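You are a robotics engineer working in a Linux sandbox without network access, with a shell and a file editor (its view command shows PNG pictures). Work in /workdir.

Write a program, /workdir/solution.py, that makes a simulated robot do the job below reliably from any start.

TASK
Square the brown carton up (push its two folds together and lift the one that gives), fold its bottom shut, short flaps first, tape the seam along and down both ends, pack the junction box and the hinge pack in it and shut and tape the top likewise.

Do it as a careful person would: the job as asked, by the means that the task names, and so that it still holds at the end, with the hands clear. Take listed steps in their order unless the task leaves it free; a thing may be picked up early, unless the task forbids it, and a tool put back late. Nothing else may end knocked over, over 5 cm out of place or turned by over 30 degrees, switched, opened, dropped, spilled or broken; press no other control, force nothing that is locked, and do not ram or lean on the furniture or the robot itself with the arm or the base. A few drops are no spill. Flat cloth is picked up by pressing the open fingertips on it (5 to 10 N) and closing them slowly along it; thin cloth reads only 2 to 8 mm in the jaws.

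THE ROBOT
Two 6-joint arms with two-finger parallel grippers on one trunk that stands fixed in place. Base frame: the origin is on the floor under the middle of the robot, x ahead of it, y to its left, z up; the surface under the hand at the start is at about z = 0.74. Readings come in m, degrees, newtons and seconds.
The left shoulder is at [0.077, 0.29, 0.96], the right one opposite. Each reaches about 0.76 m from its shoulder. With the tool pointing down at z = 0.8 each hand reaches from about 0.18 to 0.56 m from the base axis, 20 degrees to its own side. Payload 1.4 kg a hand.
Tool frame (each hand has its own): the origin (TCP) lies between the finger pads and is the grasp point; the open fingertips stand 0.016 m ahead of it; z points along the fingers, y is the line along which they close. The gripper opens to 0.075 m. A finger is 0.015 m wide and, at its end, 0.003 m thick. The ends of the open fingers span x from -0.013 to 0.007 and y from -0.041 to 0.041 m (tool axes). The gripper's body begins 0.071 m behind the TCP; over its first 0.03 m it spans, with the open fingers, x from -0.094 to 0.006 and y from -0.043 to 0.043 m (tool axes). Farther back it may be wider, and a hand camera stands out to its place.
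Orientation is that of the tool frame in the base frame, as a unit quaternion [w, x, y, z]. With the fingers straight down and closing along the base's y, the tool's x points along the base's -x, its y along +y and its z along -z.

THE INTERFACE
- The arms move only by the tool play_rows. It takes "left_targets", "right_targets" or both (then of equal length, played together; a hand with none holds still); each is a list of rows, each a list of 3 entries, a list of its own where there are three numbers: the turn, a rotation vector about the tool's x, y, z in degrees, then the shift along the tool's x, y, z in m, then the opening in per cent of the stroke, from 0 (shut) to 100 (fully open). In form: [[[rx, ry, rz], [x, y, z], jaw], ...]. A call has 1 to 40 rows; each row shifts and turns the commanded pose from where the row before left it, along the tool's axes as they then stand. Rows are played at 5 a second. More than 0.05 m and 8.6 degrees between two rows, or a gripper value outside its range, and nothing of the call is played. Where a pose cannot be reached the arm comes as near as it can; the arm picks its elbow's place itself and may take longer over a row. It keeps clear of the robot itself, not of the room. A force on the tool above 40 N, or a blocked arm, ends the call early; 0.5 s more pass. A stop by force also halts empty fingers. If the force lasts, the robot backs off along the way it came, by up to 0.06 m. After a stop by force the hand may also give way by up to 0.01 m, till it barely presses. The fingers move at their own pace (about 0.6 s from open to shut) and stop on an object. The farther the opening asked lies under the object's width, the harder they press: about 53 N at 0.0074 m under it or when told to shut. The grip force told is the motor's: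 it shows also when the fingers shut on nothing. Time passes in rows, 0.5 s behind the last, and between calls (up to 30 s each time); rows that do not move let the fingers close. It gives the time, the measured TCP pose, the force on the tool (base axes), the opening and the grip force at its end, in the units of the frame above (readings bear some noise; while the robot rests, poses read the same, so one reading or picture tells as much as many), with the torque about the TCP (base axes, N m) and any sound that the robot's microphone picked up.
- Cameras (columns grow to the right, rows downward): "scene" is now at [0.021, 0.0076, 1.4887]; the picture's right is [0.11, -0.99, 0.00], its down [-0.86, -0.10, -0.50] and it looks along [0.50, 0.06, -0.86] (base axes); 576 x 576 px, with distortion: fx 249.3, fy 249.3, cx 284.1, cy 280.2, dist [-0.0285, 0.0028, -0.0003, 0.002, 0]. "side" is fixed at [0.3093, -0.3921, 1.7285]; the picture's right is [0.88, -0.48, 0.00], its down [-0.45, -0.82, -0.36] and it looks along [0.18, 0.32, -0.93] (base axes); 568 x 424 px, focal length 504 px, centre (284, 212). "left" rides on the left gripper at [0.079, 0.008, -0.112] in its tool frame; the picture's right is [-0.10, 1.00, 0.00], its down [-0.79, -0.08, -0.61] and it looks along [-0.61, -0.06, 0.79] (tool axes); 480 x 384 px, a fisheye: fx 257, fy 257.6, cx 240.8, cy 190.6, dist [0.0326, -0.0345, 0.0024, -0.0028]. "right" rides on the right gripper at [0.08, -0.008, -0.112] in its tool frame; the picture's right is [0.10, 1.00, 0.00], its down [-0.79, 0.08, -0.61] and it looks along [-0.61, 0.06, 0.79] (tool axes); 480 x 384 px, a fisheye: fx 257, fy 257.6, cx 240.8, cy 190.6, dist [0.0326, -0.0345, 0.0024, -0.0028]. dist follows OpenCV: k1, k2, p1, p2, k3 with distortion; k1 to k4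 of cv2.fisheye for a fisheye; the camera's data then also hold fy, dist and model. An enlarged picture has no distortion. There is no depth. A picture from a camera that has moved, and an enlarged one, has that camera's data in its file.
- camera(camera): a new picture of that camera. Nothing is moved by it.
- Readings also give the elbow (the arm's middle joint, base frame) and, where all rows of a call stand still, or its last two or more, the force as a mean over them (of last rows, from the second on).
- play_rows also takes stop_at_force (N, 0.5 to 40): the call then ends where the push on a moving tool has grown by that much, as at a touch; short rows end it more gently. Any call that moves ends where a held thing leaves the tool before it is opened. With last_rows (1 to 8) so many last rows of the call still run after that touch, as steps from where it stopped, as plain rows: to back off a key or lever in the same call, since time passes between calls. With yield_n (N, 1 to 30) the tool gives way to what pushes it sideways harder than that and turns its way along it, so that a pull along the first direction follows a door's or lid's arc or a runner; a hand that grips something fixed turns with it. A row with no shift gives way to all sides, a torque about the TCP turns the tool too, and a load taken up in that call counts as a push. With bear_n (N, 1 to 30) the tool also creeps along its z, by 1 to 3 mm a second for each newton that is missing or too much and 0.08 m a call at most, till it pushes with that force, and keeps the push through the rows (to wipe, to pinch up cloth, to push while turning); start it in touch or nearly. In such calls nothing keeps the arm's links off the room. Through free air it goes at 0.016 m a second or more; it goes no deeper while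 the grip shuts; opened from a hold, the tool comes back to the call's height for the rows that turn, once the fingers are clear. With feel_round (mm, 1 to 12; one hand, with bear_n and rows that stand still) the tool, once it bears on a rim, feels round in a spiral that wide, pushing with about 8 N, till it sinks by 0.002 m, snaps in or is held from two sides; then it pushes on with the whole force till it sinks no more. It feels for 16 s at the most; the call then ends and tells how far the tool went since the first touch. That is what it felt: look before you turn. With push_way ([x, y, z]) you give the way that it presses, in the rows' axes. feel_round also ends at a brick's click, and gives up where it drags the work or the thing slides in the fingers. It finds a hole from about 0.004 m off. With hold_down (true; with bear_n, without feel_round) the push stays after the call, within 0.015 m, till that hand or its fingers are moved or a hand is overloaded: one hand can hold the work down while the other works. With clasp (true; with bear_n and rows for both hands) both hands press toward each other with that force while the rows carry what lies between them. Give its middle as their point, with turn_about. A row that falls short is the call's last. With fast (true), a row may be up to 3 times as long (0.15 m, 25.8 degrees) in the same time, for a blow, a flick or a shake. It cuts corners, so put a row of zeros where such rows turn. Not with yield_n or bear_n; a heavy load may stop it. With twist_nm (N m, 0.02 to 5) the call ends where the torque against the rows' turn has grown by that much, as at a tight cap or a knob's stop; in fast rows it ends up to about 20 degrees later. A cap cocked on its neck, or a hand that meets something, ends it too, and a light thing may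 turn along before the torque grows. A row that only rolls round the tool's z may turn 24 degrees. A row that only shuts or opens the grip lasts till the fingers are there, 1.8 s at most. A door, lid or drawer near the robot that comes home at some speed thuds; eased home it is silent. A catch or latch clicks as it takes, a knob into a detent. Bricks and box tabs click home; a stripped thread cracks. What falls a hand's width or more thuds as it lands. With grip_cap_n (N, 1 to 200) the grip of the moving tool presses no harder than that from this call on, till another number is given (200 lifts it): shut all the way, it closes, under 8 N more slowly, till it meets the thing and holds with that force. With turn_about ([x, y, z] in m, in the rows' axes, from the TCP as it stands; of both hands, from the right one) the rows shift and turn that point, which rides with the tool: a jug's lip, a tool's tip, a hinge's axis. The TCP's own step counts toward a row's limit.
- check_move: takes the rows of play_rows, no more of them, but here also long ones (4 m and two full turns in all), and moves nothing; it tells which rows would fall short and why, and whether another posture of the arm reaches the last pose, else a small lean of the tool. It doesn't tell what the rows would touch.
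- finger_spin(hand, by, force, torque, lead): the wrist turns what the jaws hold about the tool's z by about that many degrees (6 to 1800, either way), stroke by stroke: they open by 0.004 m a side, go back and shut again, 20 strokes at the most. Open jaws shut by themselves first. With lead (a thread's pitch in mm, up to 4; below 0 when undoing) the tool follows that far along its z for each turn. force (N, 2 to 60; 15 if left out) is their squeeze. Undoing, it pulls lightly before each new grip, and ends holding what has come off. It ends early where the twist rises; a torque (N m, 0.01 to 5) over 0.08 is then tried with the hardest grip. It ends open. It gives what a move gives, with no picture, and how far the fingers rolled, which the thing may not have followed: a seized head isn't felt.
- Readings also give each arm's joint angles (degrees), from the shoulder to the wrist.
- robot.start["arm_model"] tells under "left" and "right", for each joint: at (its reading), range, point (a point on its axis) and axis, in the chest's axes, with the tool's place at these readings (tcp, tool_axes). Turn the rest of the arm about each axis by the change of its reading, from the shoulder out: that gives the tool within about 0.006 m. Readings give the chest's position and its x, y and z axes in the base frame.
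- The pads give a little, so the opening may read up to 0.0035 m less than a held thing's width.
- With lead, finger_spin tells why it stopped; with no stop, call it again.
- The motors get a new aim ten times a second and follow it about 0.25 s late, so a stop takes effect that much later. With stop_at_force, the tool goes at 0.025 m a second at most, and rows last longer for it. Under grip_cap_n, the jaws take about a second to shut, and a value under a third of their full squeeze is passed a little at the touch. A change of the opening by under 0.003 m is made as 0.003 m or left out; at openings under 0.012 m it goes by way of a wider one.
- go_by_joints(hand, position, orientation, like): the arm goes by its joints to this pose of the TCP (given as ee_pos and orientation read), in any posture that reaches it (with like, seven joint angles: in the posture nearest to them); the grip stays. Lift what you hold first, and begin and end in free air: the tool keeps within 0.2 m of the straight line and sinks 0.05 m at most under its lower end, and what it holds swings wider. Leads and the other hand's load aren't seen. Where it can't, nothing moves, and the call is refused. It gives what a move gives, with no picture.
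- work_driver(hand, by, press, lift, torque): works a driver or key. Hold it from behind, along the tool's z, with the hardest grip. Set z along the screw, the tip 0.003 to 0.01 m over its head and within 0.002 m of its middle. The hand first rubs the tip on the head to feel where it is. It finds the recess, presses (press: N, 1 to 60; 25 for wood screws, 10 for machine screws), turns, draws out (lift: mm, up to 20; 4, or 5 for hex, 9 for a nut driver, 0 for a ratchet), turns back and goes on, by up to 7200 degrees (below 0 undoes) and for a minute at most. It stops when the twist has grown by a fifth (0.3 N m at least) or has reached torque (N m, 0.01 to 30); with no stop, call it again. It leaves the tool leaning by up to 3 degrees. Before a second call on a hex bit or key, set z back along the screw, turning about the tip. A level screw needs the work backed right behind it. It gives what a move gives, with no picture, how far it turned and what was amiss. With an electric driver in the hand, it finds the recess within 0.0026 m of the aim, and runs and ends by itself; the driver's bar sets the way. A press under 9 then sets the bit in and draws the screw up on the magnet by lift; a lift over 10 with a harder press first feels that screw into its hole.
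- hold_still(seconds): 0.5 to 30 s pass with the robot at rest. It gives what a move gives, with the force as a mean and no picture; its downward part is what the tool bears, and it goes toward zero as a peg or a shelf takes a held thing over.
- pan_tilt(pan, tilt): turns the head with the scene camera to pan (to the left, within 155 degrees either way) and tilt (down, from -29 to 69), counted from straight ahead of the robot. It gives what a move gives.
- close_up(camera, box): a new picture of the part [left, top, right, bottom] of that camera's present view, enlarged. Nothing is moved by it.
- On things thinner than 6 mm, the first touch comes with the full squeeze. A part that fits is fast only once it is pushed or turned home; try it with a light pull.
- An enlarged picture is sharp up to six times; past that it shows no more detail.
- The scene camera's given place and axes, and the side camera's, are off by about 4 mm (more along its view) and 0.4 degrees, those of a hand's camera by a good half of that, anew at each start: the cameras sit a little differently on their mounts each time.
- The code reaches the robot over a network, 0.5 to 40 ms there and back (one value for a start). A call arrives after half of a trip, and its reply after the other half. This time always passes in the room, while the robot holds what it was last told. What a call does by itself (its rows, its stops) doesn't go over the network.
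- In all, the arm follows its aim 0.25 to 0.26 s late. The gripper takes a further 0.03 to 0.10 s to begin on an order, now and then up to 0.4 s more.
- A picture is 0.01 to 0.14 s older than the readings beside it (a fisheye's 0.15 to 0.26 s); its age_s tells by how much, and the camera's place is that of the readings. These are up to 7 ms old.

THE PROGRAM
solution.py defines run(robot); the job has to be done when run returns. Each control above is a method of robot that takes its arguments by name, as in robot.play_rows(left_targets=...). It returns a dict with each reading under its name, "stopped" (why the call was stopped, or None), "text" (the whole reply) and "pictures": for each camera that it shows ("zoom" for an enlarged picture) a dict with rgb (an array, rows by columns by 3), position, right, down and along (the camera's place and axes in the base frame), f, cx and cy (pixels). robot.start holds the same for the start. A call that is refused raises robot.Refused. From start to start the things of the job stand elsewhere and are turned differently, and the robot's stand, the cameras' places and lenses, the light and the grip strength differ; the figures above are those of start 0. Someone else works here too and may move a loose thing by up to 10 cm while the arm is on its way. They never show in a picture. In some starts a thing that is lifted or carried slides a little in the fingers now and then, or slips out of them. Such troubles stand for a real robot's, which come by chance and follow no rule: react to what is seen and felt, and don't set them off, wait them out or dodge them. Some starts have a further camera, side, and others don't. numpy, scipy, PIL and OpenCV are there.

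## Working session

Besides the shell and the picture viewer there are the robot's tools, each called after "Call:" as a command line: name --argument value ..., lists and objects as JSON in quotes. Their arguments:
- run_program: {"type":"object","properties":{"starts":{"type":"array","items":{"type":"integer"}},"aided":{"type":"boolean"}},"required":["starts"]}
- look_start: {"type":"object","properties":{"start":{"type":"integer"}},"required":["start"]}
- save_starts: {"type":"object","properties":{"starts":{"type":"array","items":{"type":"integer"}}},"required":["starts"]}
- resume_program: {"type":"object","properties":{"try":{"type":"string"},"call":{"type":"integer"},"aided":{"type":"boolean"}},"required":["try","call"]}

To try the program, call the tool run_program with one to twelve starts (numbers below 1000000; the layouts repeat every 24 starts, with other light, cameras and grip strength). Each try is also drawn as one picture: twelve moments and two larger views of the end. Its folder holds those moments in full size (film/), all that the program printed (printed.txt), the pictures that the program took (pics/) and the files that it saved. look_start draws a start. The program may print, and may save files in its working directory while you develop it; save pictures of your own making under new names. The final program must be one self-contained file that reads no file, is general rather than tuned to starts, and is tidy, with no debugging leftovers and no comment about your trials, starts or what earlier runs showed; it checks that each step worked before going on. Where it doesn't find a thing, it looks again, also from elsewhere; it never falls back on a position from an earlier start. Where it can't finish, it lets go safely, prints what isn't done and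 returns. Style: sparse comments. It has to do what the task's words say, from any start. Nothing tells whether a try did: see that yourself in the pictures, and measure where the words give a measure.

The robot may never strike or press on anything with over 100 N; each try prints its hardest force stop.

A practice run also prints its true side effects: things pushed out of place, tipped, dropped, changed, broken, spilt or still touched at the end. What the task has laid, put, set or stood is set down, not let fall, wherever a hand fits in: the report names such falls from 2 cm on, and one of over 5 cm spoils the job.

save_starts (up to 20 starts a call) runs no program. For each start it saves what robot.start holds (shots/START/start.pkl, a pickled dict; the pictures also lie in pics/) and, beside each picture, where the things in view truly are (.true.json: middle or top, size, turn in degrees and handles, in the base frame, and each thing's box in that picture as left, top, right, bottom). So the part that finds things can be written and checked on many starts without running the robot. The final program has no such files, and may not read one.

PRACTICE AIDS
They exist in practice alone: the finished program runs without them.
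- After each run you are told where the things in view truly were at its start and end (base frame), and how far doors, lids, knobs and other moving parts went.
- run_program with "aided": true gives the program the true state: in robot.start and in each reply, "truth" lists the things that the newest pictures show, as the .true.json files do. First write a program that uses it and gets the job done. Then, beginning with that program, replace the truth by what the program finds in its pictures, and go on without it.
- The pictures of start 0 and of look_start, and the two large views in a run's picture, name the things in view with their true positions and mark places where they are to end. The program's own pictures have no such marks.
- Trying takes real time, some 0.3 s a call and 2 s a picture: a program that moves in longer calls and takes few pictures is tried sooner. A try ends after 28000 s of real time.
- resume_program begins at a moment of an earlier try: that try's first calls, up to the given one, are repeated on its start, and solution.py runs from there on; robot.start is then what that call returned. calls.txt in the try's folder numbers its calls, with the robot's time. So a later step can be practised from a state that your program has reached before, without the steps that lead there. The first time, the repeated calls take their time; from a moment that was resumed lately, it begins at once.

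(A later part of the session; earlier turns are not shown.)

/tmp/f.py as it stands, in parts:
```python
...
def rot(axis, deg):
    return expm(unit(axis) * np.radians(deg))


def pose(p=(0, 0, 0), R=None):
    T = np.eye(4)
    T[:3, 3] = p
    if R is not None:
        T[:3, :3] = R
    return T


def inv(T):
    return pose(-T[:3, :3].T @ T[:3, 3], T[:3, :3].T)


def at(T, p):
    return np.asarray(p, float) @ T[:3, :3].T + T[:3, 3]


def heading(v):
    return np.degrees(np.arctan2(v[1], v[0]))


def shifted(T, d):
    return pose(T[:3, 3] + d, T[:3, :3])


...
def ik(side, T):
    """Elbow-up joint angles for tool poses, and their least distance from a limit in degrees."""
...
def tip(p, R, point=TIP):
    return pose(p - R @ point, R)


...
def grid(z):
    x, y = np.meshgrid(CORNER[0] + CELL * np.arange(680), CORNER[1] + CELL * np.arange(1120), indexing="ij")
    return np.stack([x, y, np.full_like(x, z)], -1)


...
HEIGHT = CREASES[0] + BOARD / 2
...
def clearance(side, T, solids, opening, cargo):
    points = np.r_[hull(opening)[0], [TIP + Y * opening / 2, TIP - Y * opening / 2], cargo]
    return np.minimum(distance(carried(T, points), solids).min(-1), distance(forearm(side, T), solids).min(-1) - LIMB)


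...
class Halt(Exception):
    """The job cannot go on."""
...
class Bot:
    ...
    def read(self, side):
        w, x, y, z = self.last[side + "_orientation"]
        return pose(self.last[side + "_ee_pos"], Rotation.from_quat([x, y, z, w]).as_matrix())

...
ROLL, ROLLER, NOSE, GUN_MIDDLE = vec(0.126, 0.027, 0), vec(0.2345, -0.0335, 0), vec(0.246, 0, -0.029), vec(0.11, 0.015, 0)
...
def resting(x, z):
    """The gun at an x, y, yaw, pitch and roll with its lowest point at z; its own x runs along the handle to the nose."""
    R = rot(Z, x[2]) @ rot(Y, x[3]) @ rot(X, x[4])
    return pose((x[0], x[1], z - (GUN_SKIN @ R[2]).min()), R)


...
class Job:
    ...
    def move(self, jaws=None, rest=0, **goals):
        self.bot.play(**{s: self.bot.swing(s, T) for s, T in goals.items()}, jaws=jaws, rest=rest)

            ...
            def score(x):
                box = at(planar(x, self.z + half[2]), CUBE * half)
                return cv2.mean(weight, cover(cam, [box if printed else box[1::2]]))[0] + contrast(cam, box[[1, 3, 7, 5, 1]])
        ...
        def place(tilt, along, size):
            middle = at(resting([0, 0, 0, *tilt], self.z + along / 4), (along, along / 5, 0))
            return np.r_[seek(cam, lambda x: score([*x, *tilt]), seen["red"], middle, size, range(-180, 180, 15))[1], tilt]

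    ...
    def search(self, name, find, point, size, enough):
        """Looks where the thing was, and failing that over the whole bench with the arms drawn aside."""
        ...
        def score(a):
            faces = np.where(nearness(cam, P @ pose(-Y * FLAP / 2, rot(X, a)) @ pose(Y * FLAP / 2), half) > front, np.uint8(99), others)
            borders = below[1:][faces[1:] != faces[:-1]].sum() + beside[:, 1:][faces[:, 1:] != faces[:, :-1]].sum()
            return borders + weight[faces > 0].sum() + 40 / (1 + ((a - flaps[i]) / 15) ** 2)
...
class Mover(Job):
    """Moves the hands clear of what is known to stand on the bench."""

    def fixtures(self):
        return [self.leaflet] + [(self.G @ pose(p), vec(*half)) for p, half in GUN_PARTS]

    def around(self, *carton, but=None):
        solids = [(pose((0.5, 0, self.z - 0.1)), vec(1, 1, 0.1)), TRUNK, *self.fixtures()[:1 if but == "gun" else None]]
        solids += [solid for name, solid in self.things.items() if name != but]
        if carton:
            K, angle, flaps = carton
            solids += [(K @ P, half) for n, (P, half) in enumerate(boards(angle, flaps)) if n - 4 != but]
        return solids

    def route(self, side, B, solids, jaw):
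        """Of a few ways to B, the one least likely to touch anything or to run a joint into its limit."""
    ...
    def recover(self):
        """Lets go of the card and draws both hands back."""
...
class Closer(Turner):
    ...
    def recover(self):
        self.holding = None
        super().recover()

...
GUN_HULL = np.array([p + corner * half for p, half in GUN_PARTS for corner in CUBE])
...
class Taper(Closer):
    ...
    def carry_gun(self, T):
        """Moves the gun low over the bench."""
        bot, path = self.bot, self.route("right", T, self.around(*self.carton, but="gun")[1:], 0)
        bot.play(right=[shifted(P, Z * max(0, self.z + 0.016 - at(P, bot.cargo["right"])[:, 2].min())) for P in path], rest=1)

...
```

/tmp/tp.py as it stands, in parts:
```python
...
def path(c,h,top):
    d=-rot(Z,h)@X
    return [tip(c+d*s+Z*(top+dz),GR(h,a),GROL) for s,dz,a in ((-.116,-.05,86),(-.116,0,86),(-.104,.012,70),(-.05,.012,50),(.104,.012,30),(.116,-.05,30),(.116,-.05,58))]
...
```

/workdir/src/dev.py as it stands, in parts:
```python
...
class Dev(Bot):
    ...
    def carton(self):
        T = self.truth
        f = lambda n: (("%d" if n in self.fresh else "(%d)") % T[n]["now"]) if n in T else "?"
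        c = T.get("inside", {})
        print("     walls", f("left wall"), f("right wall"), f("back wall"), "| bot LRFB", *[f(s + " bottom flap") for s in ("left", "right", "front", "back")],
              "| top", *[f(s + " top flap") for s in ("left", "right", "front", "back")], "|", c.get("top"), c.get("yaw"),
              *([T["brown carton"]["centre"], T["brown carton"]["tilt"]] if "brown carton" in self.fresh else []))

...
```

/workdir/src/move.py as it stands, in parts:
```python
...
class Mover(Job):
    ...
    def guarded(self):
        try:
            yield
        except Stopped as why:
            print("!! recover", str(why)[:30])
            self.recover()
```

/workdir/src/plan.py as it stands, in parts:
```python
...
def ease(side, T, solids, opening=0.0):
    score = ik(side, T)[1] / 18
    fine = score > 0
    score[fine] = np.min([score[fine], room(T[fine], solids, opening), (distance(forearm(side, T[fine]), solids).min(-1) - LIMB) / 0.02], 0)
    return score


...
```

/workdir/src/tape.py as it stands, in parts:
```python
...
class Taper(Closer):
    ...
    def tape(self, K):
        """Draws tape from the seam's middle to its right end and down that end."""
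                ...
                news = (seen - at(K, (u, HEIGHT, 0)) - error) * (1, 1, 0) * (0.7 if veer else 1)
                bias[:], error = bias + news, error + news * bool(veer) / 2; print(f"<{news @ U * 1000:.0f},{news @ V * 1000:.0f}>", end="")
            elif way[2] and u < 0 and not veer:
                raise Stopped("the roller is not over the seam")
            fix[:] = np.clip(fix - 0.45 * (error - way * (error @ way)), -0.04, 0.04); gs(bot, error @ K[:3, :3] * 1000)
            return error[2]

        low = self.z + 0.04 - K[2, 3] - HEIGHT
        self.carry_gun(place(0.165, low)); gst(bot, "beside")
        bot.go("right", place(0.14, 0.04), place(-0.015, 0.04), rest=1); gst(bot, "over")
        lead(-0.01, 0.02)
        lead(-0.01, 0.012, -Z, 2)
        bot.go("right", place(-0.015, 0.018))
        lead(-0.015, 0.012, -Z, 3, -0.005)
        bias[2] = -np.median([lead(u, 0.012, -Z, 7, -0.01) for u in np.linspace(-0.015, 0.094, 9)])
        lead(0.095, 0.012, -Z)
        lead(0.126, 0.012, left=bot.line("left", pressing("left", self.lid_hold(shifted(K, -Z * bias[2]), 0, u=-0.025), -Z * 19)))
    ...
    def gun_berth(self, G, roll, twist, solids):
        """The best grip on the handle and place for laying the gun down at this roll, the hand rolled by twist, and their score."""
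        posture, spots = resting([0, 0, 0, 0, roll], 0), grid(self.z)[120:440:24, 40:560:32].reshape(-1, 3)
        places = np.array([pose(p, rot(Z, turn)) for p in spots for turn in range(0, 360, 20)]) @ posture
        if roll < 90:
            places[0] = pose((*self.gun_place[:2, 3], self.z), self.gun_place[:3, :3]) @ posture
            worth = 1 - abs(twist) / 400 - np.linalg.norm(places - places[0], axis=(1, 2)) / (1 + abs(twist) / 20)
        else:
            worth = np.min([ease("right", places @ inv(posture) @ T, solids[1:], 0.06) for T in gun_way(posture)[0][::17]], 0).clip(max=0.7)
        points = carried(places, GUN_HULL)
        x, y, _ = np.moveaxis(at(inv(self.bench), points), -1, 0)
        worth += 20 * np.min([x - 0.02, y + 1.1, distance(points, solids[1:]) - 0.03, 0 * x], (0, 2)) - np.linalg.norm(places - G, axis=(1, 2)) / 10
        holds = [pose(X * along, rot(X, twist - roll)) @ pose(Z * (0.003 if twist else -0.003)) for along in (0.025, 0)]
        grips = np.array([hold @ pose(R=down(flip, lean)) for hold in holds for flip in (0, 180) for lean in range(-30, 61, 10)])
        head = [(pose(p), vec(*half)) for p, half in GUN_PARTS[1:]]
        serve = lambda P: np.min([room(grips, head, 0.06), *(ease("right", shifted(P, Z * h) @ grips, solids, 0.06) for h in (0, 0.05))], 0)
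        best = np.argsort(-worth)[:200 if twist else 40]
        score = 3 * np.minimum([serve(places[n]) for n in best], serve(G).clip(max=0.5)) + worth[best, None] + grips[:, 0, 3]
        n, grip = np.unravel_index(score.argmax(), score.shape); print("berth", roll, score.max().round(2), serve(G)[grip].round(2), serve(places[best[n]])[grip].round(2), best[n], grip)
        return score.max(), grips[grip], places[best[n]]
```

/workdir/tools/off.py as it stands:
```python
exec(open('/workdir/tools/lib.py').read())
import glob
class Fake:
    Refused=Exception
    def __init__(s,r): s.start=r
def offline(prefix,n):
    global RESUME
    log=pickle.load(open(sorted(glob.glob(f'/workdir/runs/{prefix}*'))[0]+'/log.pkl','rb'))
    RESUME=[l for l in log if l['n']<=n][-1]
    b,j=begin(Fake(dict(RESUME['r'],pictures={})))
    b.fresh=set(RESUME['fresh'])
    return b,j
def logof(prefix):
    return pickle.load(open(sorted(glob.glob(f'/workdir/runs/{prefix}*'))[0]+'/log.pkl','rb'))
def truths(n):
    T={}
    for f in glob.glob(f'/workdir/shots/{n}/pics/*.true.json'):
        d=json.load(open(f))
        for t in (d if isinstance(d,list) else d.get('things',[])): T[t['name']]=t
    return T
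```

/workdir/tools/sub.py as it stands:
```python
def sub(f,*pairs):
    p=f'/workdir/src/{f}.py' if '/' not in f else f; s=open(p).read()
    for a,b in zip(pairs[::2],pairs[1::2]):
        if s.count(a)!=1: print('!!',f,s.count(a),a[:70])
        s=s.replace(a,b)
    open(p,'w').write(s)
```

```bash
cd /workdir && python3 - <<'E'
exec(open('tools/sub.py').read())
sub('/workdir/src/plan.py',"    fine = score > 0\n    score[fine] = np.min","    fine = score > -1\n    score[fine] = np.min")
sub('/workdir/src/tape.py',"best = np.argsort(-worth)[:200 if twist else 40]","best = (np.argsort(-worth.reshape(len(spots), -1), 0)[:12 if twist else 4] * len(turns) + np.arange(len(turns))).ravel()")
sub('/workdir/src/tape.py',"""        posture, spots = resting([0, 0, 0, 0, roll], 0), grid(self.z)[120:440:24, 40:560:32].reshape(-1, 3)
        places = np.array([pose(p, rot(Z, turn)) for p in spots for turn in range(0, 360, 20)]) @ posture""","""        posture, spots, turns = resting([0, 0, 0, 0, roll], 0), grid(self.z)[120:440:24, 40:560:32].reshape(-1, 3), range(0, 360, 20)
        places = np.array([pose(p, rot(Z, turn)) for p in spots for turn in turns]) @ posture""")
E
cat tools/lib.py | cut -c1-200; export OMP_NUM_THREADS=1 OPENBLAS_NUM_THREADS=1; (python3 tools/berth.py 0 10 > /tmp/b0 2>&1 & python3 tools/berth.py 1 10 > /tmp/b1 2>&1; wait); cat /tmp/b0 /tmp/b1
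```

```text
exec(''.join(open(f'/workdir/src/{n}.py').read() for n in ('kin','eye','box','plan','bot','job','move','goods','square','turn','shut','tape','work','dev')))
136 [ 0.54 -0.23] yaw -59 (-5, 180): [25 -0.2|34 3.5>-80/-1.0]
136 [ 0.6  -0.54] yaw 78 (-21, -90): [5 -0.7|-2 3.4>0/1.0]
136 [ 0.6  -0.65] yaw 30 (-5, 180): [-6 -0.1|24 1.0>40/-1.0]
136 [ 0.51 -0.65] yaw 84 (-5, 180): [-7 2.5|30 2.2>80/-1.0]
138 [ 0.58 -0.49] yaw 70 (0, 0): [-17 2.0|41 2.0>2/1.0]
145 [ 0.61 -0.22] yaw 90 (0, 0): [-19 4.5|-12 4.5>0/1.0]
150 [ 0.58 -0.59] yaw 111 (-5, 180): [-12 1.1|21 1.0>80/-1.0]
bad 7 of 60 steps [ 0 24 29] s/plan 5.0
133 [ 0.61 -0.21] yaw 121 (0, 0): [-16 0.9|-12 2.0>-7/1.0]
135 [ 0.61 -0.48] yaw 92 (-21, -90): [5 -0.7|48 3.4>-13/1.0]
137 [ 0.35 -0.48] yaw -21 (-5, 180): [31 -0.2|55 4.1>-80/-1.0]
bad 3 of 60 steps [ 0 35 22] s/plan 5.2
```

```bash
cd /workdir && cat > /tmp/t.py <<'E'
exec(open('/workdir/tools/off.py').read())
import io, contextlib
seen=set()
for d in sorted(glob.glob('/workdir/runs/135*'))+sorted(glob.glob('/workdir/runs/12[0-9]*'))[::-1]:
    run=d.split('/')[-1]; lay=int(run.split('start')[1])%24
    if lay in seen or not os.path.exists(d+'/log.pkl'): continue
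    ks=[l['n'] for l in logof(run) if l['job'] and l['job'].get('H') is not None]
    if not ks: continue
    seen.add(lay); b,j=offline(run,ks[0]); K=j.carton[0]; U,V=K[:3,0],K[:3,2]
    R=rot(Z, heading(-U)-5) @ rot(Y, 35) @ rot(X, 90); low = j.z + 0.04 - K[2, 3] - HEIGHT
    T0=tip(at(K,(0.165,HEIGHT+low,0)),R,ROLLER)@inv(j.H); s=f"{lay:2} K {K[0,3]:.3f} {heading(U):.0f} home {at(inv(j.bench)@j.gun_place,GUN_MIDDLE)[0]*1000:.0f}"
    for dv in (0,0.05,0.08):
        T=shifted(T0,-V*dv)
        with contextlib.redirect_stdout(io.StringIO()): path=np.array(j.route("right",T,j.around(*j.carton,but="gun")[1:],0))
        s+=f" | ik {ik('right',T)[1]:.0f} leaf {clearance('right',path,[j.leaflet],0.022,b.cargo['right'] if len(b.cargo['right']) else at(j.H,GUN_HULL)).min()*1000:.0f} edge {at(inv(j.bench)@T@j.H,GUN_MIDDLE)[0]*1000:.0f}"
    print(s)
E
python3 /tmp/t.py
```

```text
12 K 0.494 -102 home 242 | ik 31 leaf 50 edge 110 | ik 34 leaf 40 edge 160 | ik 35 leaf 34 edge 190
13 K 0.503 -109 home 244 | ik 35 leaf 187 edge 105 | ik 38 leaf 166 edge 152 | ik 39 leaf 153 edge 180
14 K 0.480 -107 home 237 | ik 33 leaf 112 edge 113 | ik 35 leaf 96 edge 159 | ik 37 leaf 85 edge 186
15 K 0.475 -105 home 211 | ik 31 leaf 36 edge 131 | ik 33 leaf 31 edge 180 | ik 35 leaf 28 edge 210
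16 K 0.503 -103 home 215 | ik 33 leaf 60 edge 66 | ik 35 leaf 56 edge 116 | ik 36 leaf 51 edge 146
17 K 0.457 -110 home 244 | ik 30 leaf 52 edge 94 | ik 33 leaf 40 edge 141 | ik 35 leaf 33 edge 170
18 K 0.427 -107 home 203 | ik 27 leaf 53 edge 179 | ik 33 leaf 37 edge 228 | ik 37 leaf 27 edge 258
20 K 0.479 -108 home 235 | ik 33 leaf 81 edge 96 | ik 36 leaf 68 edge 146 | ik 37 leaf 59 edge 176
 1 K 0.519 -109 home 227 | ik 33 leaf 137 edge -25 | ik 40 leaf 132 edge 16 | ik 41 leaf 129 edge 41
 4 K 0.500 -107 home 230 | ik 35 leaf 153 edge 79 | ik 38 leaf 143 edge 126 | ik 39 leaf 136 edge 154
 6 K 0.507 -109 home 233 | ik 35 leaf 70 edge 94 | ik 37 leaf 59 edge 143 | ik 38 leaf 53 edge 173
10 K 0.499 -110 home 235 | ik 32 leaf 123 edge 78 | ik 37 leaf 113 edge 123 | ik 38 leaf 106 edge 150
23 K 0.471 -102 home 217 | ik 31 leaf 89 edge 156 | ik 33 leaf 72 edge 206 | ik 35 leaf 64 edge 236
22 K 0.490 -107 home 237 | ik 35 leaf 85 edge 166 | ik 39 leaf 72 edge 216 | ik 40 leaf 63 edge 246
21 K 0.479 -104 home 245 | ik 33 leaf 48 edge 152 | ik 35 leaf 24 edge 201 | ik 36 leaf 7 edge 230
19 K 0.490 -108 home 211 | ik 34 leaf 77 edge 140 | ik 36 leaf 65 edge 186 | ik 37 leaf 56 edge 214
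 3 K 0.492 -102 home 235 | ik 33 leaf 103 edge 94 | ik 36 leaf 73 edge 143 | ik 37 leaf 55 edge 172
 2 K 0.474 -106 home 228 | ik 30 leaf 36 edge 143 | ik 33 leaf 31 edge 193 | ik 34 leaf 28 edge 223
11 K 0.466 -110 home 226 | ik 30 leaf 26 edge 157 | ik 34 leaf 1 edge 206 | ik 35 leaf -11 edge 236
 9 K 0.468 -108 home 247 | ik 30 leaf 53 edge 87 | ik 33 leaf 34 edge 135 | ik 35 leaf 23 edge 164
 8 K 0.471 -109 home 248 | ik 24 leaf 121 edge 72 | ik 32 leaf 118 edge 114 | ik 38 leaf 116 edge 139
 7 K 0.494 -109 home 236 | ik 33 leaf 63 edge 83 | ik 35 leaf 52 edge 132 | ik 37 leaf 42 edge 162
 5 K 0.472 -108 home 214 | ik 31 leaf 148 edge 105 | ik 34 leaf 137 edge 155 | ik 35 leaf 128 edge 184
 0 K 0.472 -110 home 247 | ik 30 leaf 154 edge 105 | ik 35 leaf 138 edge 154 | ik 37 leaf 124 edge 183
```

```bash
cd /workdir && python3 - <<'E'
exec(open('tools/sub.py').read())
sub('/workdir/src/tape.py',"""        self.carry_gun(place(0.165, low)); gst(bot, "beside")""","""        brink = at(inv(self.bench) @ place(0.165, low) @ self.H, GUN_MIDDLE)[0]
        self.carry_gun(shifted(place(0.165, low), -V * np.clip(0.17 - brink, 0, 0.12))); gst(bot, "beside")""")
sub('/workdir/src/move.py',"""            print("!! recover", str(why)[:30])
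            self.recover()
""","""            print("!! recover", str(why)[:30])
            self.knocks += bool(re.search("blocked|limit", str(why)))
            if self.knocks > 3:
                raise Halt("the arm keeps meeting something") from why
            self.recover()
""",'''    """Moves the hands clear of what is known to stand on the bench."""
''','''    """Moves the hands clear of what is known to stand on the bench."""

    knocks = 0
''')
E
python3 tools/final.py /tmp/f.py; sed -n 1,420p /tmp/f.py
```

```text
1940 lines; (120, 151) (140, 56) (160, 15) (180, 3) semicolons []
undefined set()
unknown attrs set()
import re
from contextlib import contextmanager, suppress

import numpy as np
import cv2
from scipy.spatial.transform import Rotation
from scipy.optimize import least_squares, minimize

X, Y, Z = np.eye(3)
BASE = {"left": np.array([0.06, 0.3, 0.96]), "right": np.array([0.06, -0.3, 0.96])}
UPPER, FORE, FORE_BEND, WRIST = 0.264, np.hypot(0.245, 0.06), np.arctan2(0.06, 0.245), 0.074
REACH = UPPER + FORE - 0.006
TCP = np.array([0.044, 0.0, 0.1663])
LOW = np.radians([-148, -88, -64, -88, -88, -118])
HIGH = np.radians([148, 118, 85, 88, 88, 118])
SLIP = {side: np.zeros(6) for side in BASE}
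AMID = np.array([0.4, 0, 0.1])
FLANGE = np.array([[0.0, 0, 1], [0, 1, 0], [-1, 0, 0]])


def vec(*a):
    return np.array(a, float)


def unit(v):
    v = np.asarray(v, float)
    return v / np.linalg.norm(v)


def expm(w):
    return cv2.Rodrigues(np.asarray(w, float))[0]


def logm(R):
    return Rotation.from_matrix(R).as_rotvec()


def rot(axis, deg):
    return expm(unit(axis) * np.radians(deg))


def pose(p=(0, 0, 0), R=None):
    T = np.eye(4)
    T[:3, 3] = p
    if R is not None:
        T[:3, :3] = R
    return T


def inv(T):
    return pose(-T[:3, :3].T @ T[:3, 3], T[:3, :3].T)


def at(T, p):
    return np.asarray(p, float) @ T[:3, :3].T + T[:3, 3]


def heading(v):
    return np.degrees(np.arctan2(v[1], v[0]))


def shifted(T, d):
    return pose(T[:3, 3] + d, T[:3, :3])


def blend(A, B, t):
    R = A[:3, :3] @ expm(t * logm(A[:3, :3].T @ B[:3, :3]))
    return pose(A[:3, 3] + t * (B[:3, 3] - A[:3, 3]), R)


def frame(z, y):
    z = unit(z)
    x = unit(np.cross(y, z))
    return np.column_stack([x, np.cross(z, x), z])


def wrap(deg, period=360):
    return (deg + period / 2) % period - period / 2


def chain(side, q):
    """Joint origins, joint axes and the tool pose at joint angles q."""
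    R = expm(Z * q[0])
    p = BASE[side]
    points, axes = [p], [Z]
    for step, axis, angle in (((0.02, 0, 0), Y, q[1]), ((0, 0, UPPER), Y, q[2]), ((0.245, 0, 0.06), Y, q[3]),
                              ((WRIST, 0, 0), -Z, q[4]), ((0, 0, 0), X, q[5])):
        p = p + R @ step
        points.append(p)
        axes.append(R @ axis)
        R = R @ expm(axis * angle)
    R = R @ FLANGE
    return np.array(points), np.array(axes), pose(p + R @ TCP, R)


def fk(side, q):
    return chain(side, q)[2]


def ik(side, T):
    """Elbow-up joint angles for tool poses, and their least distance from a limit in degrees."""
    w = T[..., :3, 3] - T[..., :3, :3] @ TCP - BASE[side]
    yaw = np.arctan2(w[..., 1], w[..., 0])
    R, c, s = T[..., :3, :3] @ FLANGE.T, np.cos(yaw)[..., None], np.sin(yaw)[..., None]
    ahead, aside = c * R[..., 0, :] + s * R[..., 1, :], c * R[..., 1, :] - s * R[..., 0, :]
    pitch = (np.arctan2(-R[..., 2, 0], ahead[..., 0]) + np.pi / 2) % (2 * np.pi) - np.pi / 2
    swing = -np.arcsin(np.clip(aside[..., 0], -1, 1))
    roll = np.arctan2(-aside[..., 2], aside[..., 1])
    r = np.hypot(w[..., 0], w[..., 1]) - 0.02 - WRIST * np.cos(pitch)
    h = w[..., 2] + WRIST * np.sin(pitch)
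    d = np.hypot(r, h)
    elbow = np.arccos(np.clip((np.minimum(d, REACH) ** 2 - UPPER ** 2 - FORE ** 2) / (2 * UPPER * FORE), -1, 1))
    q2 = np.arctan2(r, h) - np.arctan2(FORE * np.sin(elbow), UPPER + FORE * np.cos(elbow))
    q3 = elbow + FORE_BEND - np.pi / 2
    q = np.stack([yaw, q2, q3, pitch - q2 - q3, swing, roll], -1)
    off_trunk = np.maximum(BASE[side][0] + (r + 0.02) * np.cos(yaw) - 0.2, h - 0.02)
    return q, np.minimum(np.degrees(np.minimum(q - SLIP[side] - LOW, HIGH + SLIP[side] - q)).min(-1), np.minimum(REACH - d, off_trunk) * 500)


STIFF = vec(75, 75, 75, 9, 9, 9)
TIP = vec(0, 0, 0.016)


def tip(p, R, point=TIP):
    return pose(p - R @ point, R)


def levers(side, q, point):
    points, axes, T = chain(side, q)
    return np.cross(axes, at(T, point) - points)


def pressing(side, T, force, point=TIP):
    """The command that makes the soft joints exert `force` at a tool point while the tool stays at T."""
    q = ik(side, T)[0]
    return fk(side, q + levers(side, q, point) @ force / STIFF)


def droop(q):
    return vec(0, 0, 0, 0.018 * np.cos(q[1:4].sum()), 0, 0)


def down(yaw=0, lean=0, toward=None):
    """The tool pointing down, its camera toward the robot at yaw 0, then leaned toward a heading."""
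    return rot(rot(Z, yaw if toward is None else toward) @ Y, -lean) @ rot(Z, yaw) @ frame(-Z, Y)


def arc(radius, deg):
    return radius * np.cos(np.radians(deg)), radius * np.sin(np.radians(deg))


def view(cam):
    return pose(cam["position"], frame(cam["along"], cam["down"]))


def placed(cam, T):
    return dict(cam, position=T[:3, 3], right=T[:3, 0], down=T[:3, 1], along=T[:3, 2])


def project(cam, P):
    x, y, z = np.moveaxis(at(inv(view(cam)), P), -1, 0)
    if cam.get("model") == "fisheye":
        r = np.hypot(x, y) + 1e-12
        t = np.minimum(np.arctan2(r, z), 1.3)
        s = t * np.polyval([*cam["dist"][::-1], 1], t * t) / r
        x, y = x * s, y * s
    else:
        x, y = x / z, y / z
        if "dist" in cam:
            k1, k2, p1, p2, k3 = cam["dist"]
            r = x * x + y * y
            s = np.polyval([k3, k2, k1, 1], r)
            x, y = x * s + 2 * p1 * x * y + p2 * (r + 2 * x * x), y * s + p1 * (r + 2 * y * y) + 2 * p2 * x * y
    return np.stack([cam["cx"] + cam["f"] * x, cam["cy"] + cam.get("fy", cam["f"]) * y], -1) - 0.5


def sample(cam, P, image=None):
    """The picture's colours at a grid of points, and where it shows them."""
    uv = project(cam, P).astype(np.float32)
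    image = cam["rgb"] if image is None else image
    h, w = image.shape[:2]
    seen = (uv[..., 0] > 1) & (uv[..., 0] < w - 2) & (uv[..., 1] > 1) & (uv[..., 1] < h - 2)
    if cam.get("model") == "fisheye":
        seen &= np.hypot(uv[..., 0] - cam["cx"], uv[..., 1] - cam["cy"]) < cam["f"]
    return cv2.remap(image, uv[..., 0], uv[..., 1], cv2.INTER_LINEAR, borderMode=cv2.BORDER_REPLICATE), seen


CELL = 0.00125
CORNER = vec(0.1, -0.85)


def grid(z):
    x, y = np.meshgrid(CORNER[0] + CELL * np.arange(680), CORNER[1] + CELL * np.arange(1120), indexing="ij")
    return np.stack([x, y, np.full_like(x, z)], -1)


def mosaic(cams, z):
    G = grid(z)
    top = np.zeros(G.shape, np.uint8)
    for cam in cams:
        image, seen = sample(cam, G)
        top[seen] = image[seen]
    return top


def grain(rgb):
    g = np.log(rgb.astype(np.float32).sum(-1) + 20)
    return np.clip(cv2.GaussianBlur(g, (0, 0), 1.2) - cv2.GaussianBlur(g, (0, 0), 5), -0.08, 0.08)


def nudged(T, d):
    return pose(T[:3, 3] + d[:3], expm(d[3:6]) @ T[:3, :3])


def locate(cam, top, z, usable, reaches=(44, 8, 3)):
    """Matches a hand picture to the table's grain: the camera as it truly stands, table points and their pixels."""
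    G, ref, half = grid(z), grain(top), 16
    for reach in reaches:
        image, seen = sample(cam, G)
        ray = G - cam["position"]
        seen &= np.linalg.norm(ray, axis=-1) < 2.2 * abs(ray[0, 0, 2])
        good = cv2.erode((seen & usable).astype(np.uint8), np.ones((2 * half, 2 * half), np.uint8))
        mine, m = grain(image), half + reach
        a, b = [], []
        for i in range(m, G.shape[0] - m, 14):
            for j in range(m, G.shape[1] - m, 14):
                if not good[i, j]:
                    continue
                score = cv2.matchTemplate(ref[i - m:i + m + 1, j - m:j + m + 1], mine[i - half:i + half + 1, j - half:j + half + 1], cv2.TM_CCOEFF_NORMED)
                p, q = np.unravel_index(score.argmax(), score.shape)
                if score[p, q] > (0.55 if reach > 10 else 0.75) and 0 < p < 2 * reach and 0 < q < 2 * reach:
                    peak = [(s[2] - s[0]) / (4 * s[1] - 2 * s[0] - 2 * s[2] + 1e-9) for s in (score[p - 1:p + 2, q], score[p, q - 1:q + 2])]
                    a.append(G[i, j])
                    b.append(G[i, j] + CELL * vec(p - reach + peak[0], q - reach + peak[1], 0))
        if len(a) < 15:
            return None
        a, b = np.array(a), np.array(b)
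        keep = cv2.findHomography(a[:, :2] * 1000, b[:, :2] * 1000, cv2.RANSAC, 3 if reach > 10 else 1.2)[1].ravel() > 0
        if keep.sum() < 15:
            return None
        points, pixels, V = b[keep], project(cam, a[keep]), view(cam)
        fit = least_squares(lambda d: np.r_[(project(placed(cam, nudged(V, d)), points) - pixels).ravel(), d[:3] * 50, d[3:] * 10], np.zeros(6), loss="soft_l1")
        cam = placed(cam, nudged(V, fit.x))
    return cam, points, pixels


def truer(side, q, arm):
    """The tool's true pose at read joint angles."""
    T = fk(side, q + slip(side, q, arm))
    return shifted(T, arm[9:18].reshape(3, 3) @ (at(T, -TCP) - BASE[side] - AMID))


def joints(side, T, arm):
    q = ik(side, shifted(T, -arm[9:18].reshape(3, 3) @ (at(T, -TCP) - BASE[side] - AMID)))[0]
    return q - slip(side, q - slip(side, q - arm[:6], arm), arm)


def calibrate(scene, z, shots, doubt):
    """Fits the scene camera's place, the table's height, each arm's errors and its camera's mount to matched pictures."""
    arms = [np.r_[vec(0.01, 0.01, 0.015), k * vec(0.05, 0.04, 0.05), [0.009 * k] * 3, [0.005 * k] * 9, [0.002] * 3, [0.004] * 3] for k in doubt]
    spread = np.r_[[0.004] * 3, [0.007] * 3, 0.01, *arms, ([0.0008] * 3 + [0.003] * 3) * len(shots)]

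    def errors(x, side, q, mount, cam, points, pixels):
        eye, some = scene["position"] + x[:3], slice(None, None, len(points) // 30 + 1)
        ray = (points[some] - scene["position"]) @ expm(x[3:6]).T
        T = nudged(truer(side, q, x[7:]), x[31:]) @ nudged(mount, x[25:])
        return (project(placed(cam, T), eye + ray * (z + x[6] - eye[2]) / ray[:, 2:]) - pixels[some]).ravel() / 0.35

    x = np.zeros(len(spread))
    for n in range(5):
        H, g = np.diag(spread ** -2), x / spread ** 2
        for i, shot in enumerate(shots):
            mine = np.r_[:7, 7 + 24 * SIDES.index(shot[0]) + np.arange(24), 55 + 6 * i + np.arange(6)]
            r = errors(x[mine], *shot)
            J = np.array([errors(x[mine] + d, *shot) - r for d in np.eye(len(mine)) * 1e-6]) / 1e-6
            weighed = J / np.hypot(1, r / 3 * (n > 1))
            H[np.ix_(mine, mine)] += weighed @ J.T
            g[mine] += weighed @ r
        x -= np.linalg.solve(H, g)
    return placed(scene, nudged(view(scene), x)), z + x[6], dict(left=x[7:31], right=x[31:55])


TINTS = dict(wood=(0, 0), card=(0.045, 0.14), tape=(0.29, 0.62), red=(0.62, -0.14), grey=(-0.11, -0.125), blue=(-0.3, -0.38))


def tint(rgb):
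    return -np.diff(np.log(cv2.GaussianBlur(rgb.astype(np.float32), (0, 0), 1.3) + 3))


def shade(rgb):
    return np.dstack([tint(rgb), np.log(cv2.GaussianBlur(rgb.sum(-1, dtype=np.float32), (0, 0), 0.8) + 20) / 5])


def commonest(tints):
    tints = tints.reshape(-1, 2)
    mode = np.median(tints, 0)
    for _ in range(6):
        mode = np.median(tints[np.linalg.norm(tints - mode, axis=1) < 0.06], 0)
    return mode


def kinds(rgb, wood):
    """Masks of the stuffs in a picture, told by their tint against the bench's, with an allowance for clipped red."""
    tints = tint(rgb) - wood
    tints = np.where(cv2.blur(rgb, (3, 3))[..., :1] > 248, np.maximum(tints, tints[..., 1:]), tints)
    nearest = np.linalg.norm(tints[..., None, :] - np.float32(list(TINTS.values())), axis=-1).argmin(-1)
    return {name: np.float32(nearest == i) for i, name in enumerate(TINTS)}


def front_edge(top, stuff, start):
    """The first long step along the bench's grain on the way from start to the robot; its x points into the bench."""
    bare = (cv2.erode(stuff["wood"], np.ones((25, 25))) > 0) & (grid(0)[..., 0] > start[0] - 0.1)
    dx, dy = np.gradient(grain(top))
    yaws = np.degrees(np.angle(((dx + 1j * dy)[bare] ** 2).sum())) / 2 + np.arange(-3, 3.1, 0.5)
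    back, shades, steps = np.arange(0, 0.45, 0.002), np.dstack([shade(cv2.medianBlur(top, 9)), stuff["grey"]]), []
    lattice = np.stack(np.broadcast_arrays(-back[:, None], np.linspace(-0.4, 0.45, 120), 0), -1)
    for yaw in yaws:
        i, j = np.moveaxis(np.float32((at(pose(start, rot(Z, yaw)), lattice)[..., :2] - CORNER) / CELL), -1, 0)
        strip = cv2.remap(shades, j, i, cv2.INTER_NEAREST)
        steps.append(np.percentile(np.linalg.norm((strip[6:] - strip[:-6])[..., :3], axis=-1) + 0.04 * strip[6:, :, 3], 30, axis=1))
    first = np.argmax(np.max(steps, 0) > 0.035)
    return pose(start, rot(Z, yaws[np.array(steps)[:, first:first + 3].sum(1).argmax()])) @ pose(-X * back[first + 6])


def cover(cam, shapes):
    mask = np.zeros(cam["rgb"].shape[:2], np.uint8)
    for points in shapes:
        cv2.fillConvexPoly(mask, cv2.convexHull(np.int32(project(cam, points) * 16)), 1, shift=4)
    return mask


def covered(cam, shapes, weight):
    mask = cover(cam, shapes)
    return cv2.mean(weight, mask)[0] * cv2.countNonZero(mask)


def contrast(cam, ring):
    """How plainly the picture changes across a chain of edges, from 0 to 1."""
    ends = project(cam, ring)
    along = np.diff(ends, axis=0)[:, None]
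    across = along[..., ::-1] * (2, -2) / np.linalg.norm(along, axis=-1, keepdims=True)
    spots = ends[:-1, None] + along * np.linspace(0.05, 0.95, 20)[:, None]
    a, b = (cv2.remap(cam["shade"], np.float32(spots + k * across), None, cv2.INTER_LINEAR, borderMode=cv2.BORDER_REPLICATE) for k in (1, -1))
    return np.tanh(np.linalg.norm(a - b, axis=-1) / 0.15).mean()


def lifted(cam, pixel, z):
    ray = view(cam)[:3, :3] @ ((pixel[0] + 0.5 - cam["cx"]) / cam["f"], (pixel[1] + 0.5 - cam["cy"]) / cam["f"], 1)
    return cam["position"] + ray * (z - cam["position"][2]) / ray[2]


def climb(score, x, steps):
    simplex = np.r_[np.zeros((1, len(x))), np.eye(len(x))]
    fit = minimize(lambda d: -score(x + d * steps), simplex[0], method="Nelder-Mead", options=dict(initial_simplex=simplex, xatol=0.03, fatol=np.inf))
    return -fit.fun, x + fit.x * steps


def seek(cam, score, clue, middle, size, yaws, tries=1):
    """The x, y and yaw with the best score, for a thing whose middle lies near one of the plainest blobs of the clue."""
    wide, steps, found = int(size * cam["f"] / 0.8), vec(0.012, 0.012, 8), []
    near, far = (cv2.blur(clue, (k * wide,) * 2, borderType=cv2.BORDER_CONSTANT) for k in (1, 3))
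    blobs = cv2.blur(near - far, (wide // 2,) * 2)
    for n in range(tries):
        pixel = cv2.minMaxLoc(blobs)[3]
        cv2.circle(blobs, pixel, wide * 2 // 3, 0, -1)
        starts = [vec(*(lifted(cam, pixel, middle[2]) - rot(Z, yaw) @ middle)[:2], yaw) for yaw in yaws]
        found += [climb(score, x, steps) for x in sorted(starts, key=score)[-2 if n else -3:]]
    return climb(score, max(found, key=lambda one: one[0])[1], -steps / 3)


def slip(side, q, arm):
    """How far the joints truly stand from their readings: offsets, droop, and a shift of the tool as far as the posture allows."""
    points, axes, T = chain(side, q)
    J = np.c_[np.cross(axes, T[:3, 3] - points), axes]
    step = J @ np.linalg.solve(J.T @ J + 0.007 * np.eye(6), np.r_[arm[6:9], 0, 0, 0])
    return arm[:6] + droop(q) + step / max(1, abs(step).max() / 0.08)


def nearness(cam, P, half):
    """A picture of a sheet's inverse depth."""
    V = inv(view(cam)) @ P
    a, b, c = np.float32(V[:3, 2] / (V[:3, 2] @ V[:3, 3]))
    v, u = (np.float32(np.arange(n) + 0.5 - middle) / np.float32(cam["f"]) for n, middle in zip(cam["rgb"].shape, (cam["cy"], cam["cx"])))
    return (a * u + (b * v + c)[:, None]) * cover(cam, [at(P, CUBE * half * (1, 1, 0))])


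def edges(cam):
    """How much each pixel speaks for or against an edge between it and the next one down, and the next one to the right."""
    slopes = [np.linalg.norm(np.gradient(cam["shade"], axis=k) * np.float32([1, 1, 5]), axis=-1) for k in (0, 1)]
    steep = np.hypot(*slopes)
    plain = [cv2.dilate(np.tanh(np.minimum(steep, 2 * s) / 0.06), np.ones(shape)) + 0.3 * np.tanh(s / 0.1) - 0.8 for s, shape in zip(slopes, ((3, 1), (1, 3)))]
    return np.array(plain) * (1 - cv2.erode(cam["pale"], None)) * (1 - cv2.dilate(cam["tape"], np.ones((9, 9))))


LONG, SHORT, FLAP, BOARD = 0.2, 0.14, 0.0714, 0.0035
CREASES = (0.0456, 0.0418)
HEIGHT = CREASES[0] + BOARD / 2


def boards(angle, flaps):
    """The carton's walls, bottom flaps and top flaps as (pose, half sizes); x runs along a long wall, y from bottom to top."""
    c, s = arc(SHORT, angle)
    a, b = vec(-LONG - c, 0, -SHORT) / 2, vec(LONG - c, 0, -SHORT) / 2
    ring = [a, b, b + vec(c, 0, s), a + vec(c, 0, s), a]
    walls, lids = [], []
    for i in range(4):
        along = unit(ring[i + 1] - ring[i])
        W = pose((ring[i] + ring[i + 1]) / 2, frame(np.cross(along, Y), Y)) @ pose(-Z * BOARD / 2)
        walls.append((W, vec((LONG, SHORT)[i % 2] / 2, CREASES[i % 2], BOARD / 2)))
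    for i, bend in enumerate(flaps):
        (W, half), end = walls[i % 4], 1 if i > 3 else -1
        lids.append((W @ pose(Y * end * half[1], rot(X, end * bend)) @ pose(Y * end * FLAP / 2), vec(half[0] - 0.003, FLAP / 2, BOARD / 2)))
    return walls + lids


def upended(K, angle, flaps):
    """The same carton, its other end counted as the top."""
    return K @ pose(R=rot(Z, 180)), 180 - angle, flaps[[4, 7, 6, 5, 0, 3, 2, 1]]
```

```bash
cd /workdir && awk 'length>160 {print FILENAME": "FNR": "$0}' /tmp/f.py; grep -n "#" /tmp/f.py | sed 's/.*#/#/' ; grep -n "print\|truth\|open(\|imwrite\|pickle" /tmp/f.py
```

```text
/tmp/f.py: 727:         self.latest = dict(cam, shade=shade(cam["rgb"]), bench=bench, above=above, pale=stuff["grey"] + stuff["blue"], **{k: mask * clear for k, mask in stuff.items()})
/tmp/f.py: 818:             value, x = seek(cam, score, pale * cam["bench"] * (1 - screened) * (blue if printed else 1), Z * (self.z + 1.6 * half[2]), 0.07, range(0, 180, 15), 3)
/tmp/f.py: 960:         ways = [[]] + [[clear(T, up, back) for T in ends] for up, back in ((0, 0.05), (0.06, 0), (0.06, 0.05), (0.13, 0), (0.1, 0.09)) for ends in ((A,), (B,), (A, B))]
/tmp/f.py: 1037:                     ends = np.array([tip(p + d, down(heading(-back) + flip * 90, lean, heading(-back)), pad) for d in (Z * 0.035 + back * 0.012, ORIGIN, pull * 0.09)])
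/tmp/f.py: 1050:         ends = [floor @ pose((u, far * (0.033 - half[1]), 0.003), rot(X, far * lean)) @ pose((0, far * half[1], half[2])) for u in (-0.03, -0.022) for lean in (12, 16, 20)]
/tmp/f.py: 1051:         return [[blend(pose(at(floor, (-0.012, 0, 0.225)), rot(across, lean) @ Q[:3, :3]), Q, t) for t in (0, 0.5, 0.85, 1)] for lean in (15, 30, 45) for Q in ends]
/tmp/f.py: 1135:         views = np.array([pose(K[:3, 3], down(spin, slant, out)) @ pose(-Z * 0.32) for slant in range(0, 40, 6) for spin in range(0, 360, 20)]) @ inv(self.eyes["left"][0])
/tmp/f.py: 1150:         lacks = [0.02 - np.minimum(x, -y).min(1), abs(far - 0.47) - 0.12, 0.025 - distance(outlines, zones).min(1), 0.04 - distance(outlines, [self.leaflet]).min(1)]
/tmp/f.py: 1192:             return (n >= min(len(way), 5)) * n * min(np.linalg.norm(np.diff(marks[list(pair)], axis=0)), 0.22) ** 2 * (np.linalg.norm(hands[0][:, None] - hands[1][:, :, None], axis=-1).min() > 0.075)
/tmp/f.py: 1292:         bot.play(left=[stop(0, 3) if a < 122 else stop((a - 122) * 0.006) for a in angles], right=[push(a, 3) for a in angles] + [push(136, 6)], rest=round(seconds * 5))
/tmp/f.py: 1392:             R, _ = attitude(s, [(point(n, 0.004), self.around(pose(K[:3, 3], rot(Z, turns[n]) @ K[:3, :3]), angle, flaps)) for n in (0, len(turns) // 2, -1)], like=down(-SIGN[s] * 75, 55))
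/tmp/f.py: 1447:         bot.play(left=bot.line("left", finger("push", 0, 0.008), speed=0.05), right=bot.line("right", finger("stop", 0, 0.015), finger("stop", 0, 0.004), speed=0.05))
/tmp/f.py: 1523:         tilts = {s: options[np.argmax(np.min([ease(s, np.array([hand(s, tilt, a)[0] for tilt in options]), self.around(K, angle, bent(flaps, {5: a, 7: a}), but=i), 0.038)
/tmp/f.py: 1570:         return lambda a, b, down: [pressing("right", way(a + t * (b - a)), -Z * np.interp(t, (0, 1), down), ORIGIN) for t in np.linspace(0, 1, 2 + int(abs(b - a) / 5))]
/tmp/f.py: 1573:         return tip(at(K, (u, HEIGHT + h, aside)), down(heading(K[:3, 0]) + 22, np.interp(np.linalg.norm(K[:2, 3] - BASE["left"][:2]), (0.52, 0.56), (50, 60))), vec(0.006, 0, 0.016))
# the hand's camera clears the shoulder
# keeps the gun over the bench, too
812:        blue, printed = cam["blue"] * (cam["shade"][..., :2].sum(-1) < -0.09), name == "hinge pack"
813:        weight = pale - cam["wood"] + cam["card"] * (1.3 * screened - 1) + blue * (1 if printed else -1)
817:                return cv2.mean(weight, cover(cam, [box if printed else box[1::2]]))[0] + contrast(cam, box[[1, 3, 7, 5, 1]])
818:            value, x = seek(cam, score, pale * cam["bench"] * (1 - screened) * (blue if printed else 1), Z * (self.z + 1.6 * half[2]), 0.07, range(0, 180, 15), 3)
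1255:    def crack_open(self):
1316:                self.crack_open()
1933:        print(f"Stopped because {why}. Not done: {', '.join(name for name, _ in steps)}.")
```

```bash
cd /workdir && for n in 727 818 1037 1135 1150 1192 1292 1392 1447 1523 1570; do sed -n "$((n-2)),$((n+2))p" /tmp/f.py | cut -c1-210; echo ---; done
```

```text
        bench, above = (cover(cam, [np.r_[self.outline, self.outline + Z * h]]) & free for h in (0, 0.06))
        stuff = kinds(cam["rgb"], self.wood)
        self.latest = dict(cam, shade=shade(cam["rgb"]), bench=bench, above=above, pale=stuff["grey"] + stuff["blue"], **{k: mask * clear for k, mask in stuff.items()})
        return self.latest

---
                box = at(planar(x, self.z + half[2]), CUBE * half)
                return cv2.mean(weight, cover(cam, [box if printed else box[1::2]]))[0] + contrast(cam, box[[1, 3, 7, 5, 1]])
            value, x = seek(cam, score, pale * cam["bench"] * (1 - screened) * (blue if printed else 1), Z * (self.z + 1.6 * half[2]), 0.07, range(0, 180, 15), 3)
            found.append((value - doubt, planar(x, self.z + half[2]), half))
        return max(found, key=lambda one: one[0])
---
                for flip in (1, -1):
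                    pad = vec(0, -flip * gap / 2, 0.016)
                    ends = np.array([tip(p + d, down(heading(-back) + flip * 90, lean, heading(-back)), pad) for d in (Z * 0.035 + back * 0.012, ORIGIN, pull * 0.09)])
                    options.append((min(ease(s, ends, solids[1:], gap).min(), 0.5) - lean / 60, s, pad, pull, ends))
        _, s, pad, pull, (over, on, end) = max(options, key=lambda option: option[0])
---
        K, solids = self.carton[0], self.around(*self.carton)
        out = heading(K[:3, 3] - BASE["left"])
        views = np.array([pose(K[:3, 3], down(spin, slant, out)) @ pose(-Z * 0.32) for slant in range(0, 40, 6) for spin in range(0, 360, 20)]) @ inv(self.eyes["left"][0])
        self.travel(solids, dict(left=100), right=PARK["right"], left=views[ease("left", views, solids, 0.075).clip(max=0.3).argmax()])
        cam = self.glance("left")
---
        x, y, _ = np.moveaxis(at(inv(self.bench), outlines), -1, 0)
        far = np.linalg.norm((places[:, :3, 3] - BASE["left"])[:, :2], axis=1)
        lacks = [0.02 - np.minimum(x, -y).min(1), abs(far - 0.47) - 0.12, 0.025 - distance(outlines, zones).min(1), 0.04 - distance(outlines, [self.leaflet]).min(1)]
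        return places, outlines, np.maximum(lacks, 0).T @ (4, 1, 1, 2) + 0.02 * abs(far - 0.45) + 0.01 * np.linalg.norm((places - P)[:, :3, 3], axis=1)

---
            n = min(reach[s][i] for s, i in zip(SIDES, pair))
            hands = [carried(paths[s][:n + 1:3, i], hull(0.022)[0][::2]) for s, i in zip(SIDES, pair)]
            return (n >= min(len(way), 5)) * n * min(np.linalg.norm(np.diff(marks[list(pair)], axis=0)), 0.22) ** 2 * (np.linalg.norm(hands[0][:, None] - hands[1][:, :, None], axis=-1).min() > 0.075)

        pair = max(np.ndindex(len(marks), len(marks)), key=merit)
---
        bot.play(left=bot.line("left", stop(0.012), stop(0, 2), speed=0.05), right=bot.line("right", push(angle, gap=0.012), push(angle), speed=0.05))
        angles = np.arange(angle, 137, 3)
        bot.play(left=[stop(0, 3) if a < 122 else stop((a - 122) * 0.006) for a in angles], right=[push(a, 3) for a in angles] + [push(136, 6)], rest=round(seconds * 5))
        bot.play(right=[push(a) for a in range(135, 84, -6)] + [shifted(push(85, gap=0.02), Z * 0.03)])

---
            walls = [pose(K[:3, 3], rot(Z, first + t + 180 * (s == "left"))) for t in turns]
            point = lambda n, gap: at(walls[n], (out + gap, sense * along, HEIGHT - 0.025))
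            R, _ = attitude(s, [(point(n, 0.004), self.around(pose(K[:3, 3], rot(Z, turns[n]) @ K[:3, :3]), angle, flaps)) for n in (0, len(turns) // 2, -1)], like=down(-SIGN[s] * 75, 55))
            paths[s] = [pressing(s, touch(point(n, gap), walls[n][:3, 0], R), -walls[n][:3, 0] * (0 if gap else self.drag))
                        for n, gap in [(0, 0.022)] + [(n, 0) for n in range(len(turns))] + [(-1, 0.022)]]
---
        finger = lambda name, a, gap=0.0: touch(place(name, a, gap), tilted(a)[:3, :3] @ spots[name][1], dict(push=L, stop=R, catch=C)[name])
        self.travel(solids(0), dict.fromkeys(SIDES, 0), left=finger("push", 0, 0.025), right=shifted(finger("stop", 0, 0.025), Z * 0.02))
        bot.play(left=bot.line("left", finger("push", 0, 0.008), speed=0.05), right=bot.line("right", finger("stop", 0, 0.015), finger("stop", 0, 0.004), speed=0.05))
        self.carton = tilted(90) @ inv(foot) @ K, angle, flaps
        bot.play(left=[finger("push", a) for a in range(0, 23, 2)])
---

        options = np.arange(0, 45, 4)
        tilts = {s: options[np.argmax(np.min([ease(s, np.array([hand(s, tilt, a)[0] for tilt in options]), self.around(K, angle, bent(flaps, {5: a, 7: a}), but=i), 0.038)
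                                              for a in np.linspace(start, top, 4)], 0))] for s, i in ENDS.items()}
        ready = {s: hand(s, tilts[s], flaps[i], 0.013)[0] for s, i in ENDS.items()}
---
        bot.go("right", way(flaps[i]), speed=0.06)
        bot.grip("right", 0, grip_cap_n=45)
        return lambda a, b, down: [pressing("right", way(a + t * (b - a)), -Z * np.interp(t, (0, 1), down), ORIGIN) for t in np.linspace(0, 1, 2 + int(abs(b - a) / 5))]

    def lid_hold(self, K, h, aside=0.0, u=-0.068):
---
```

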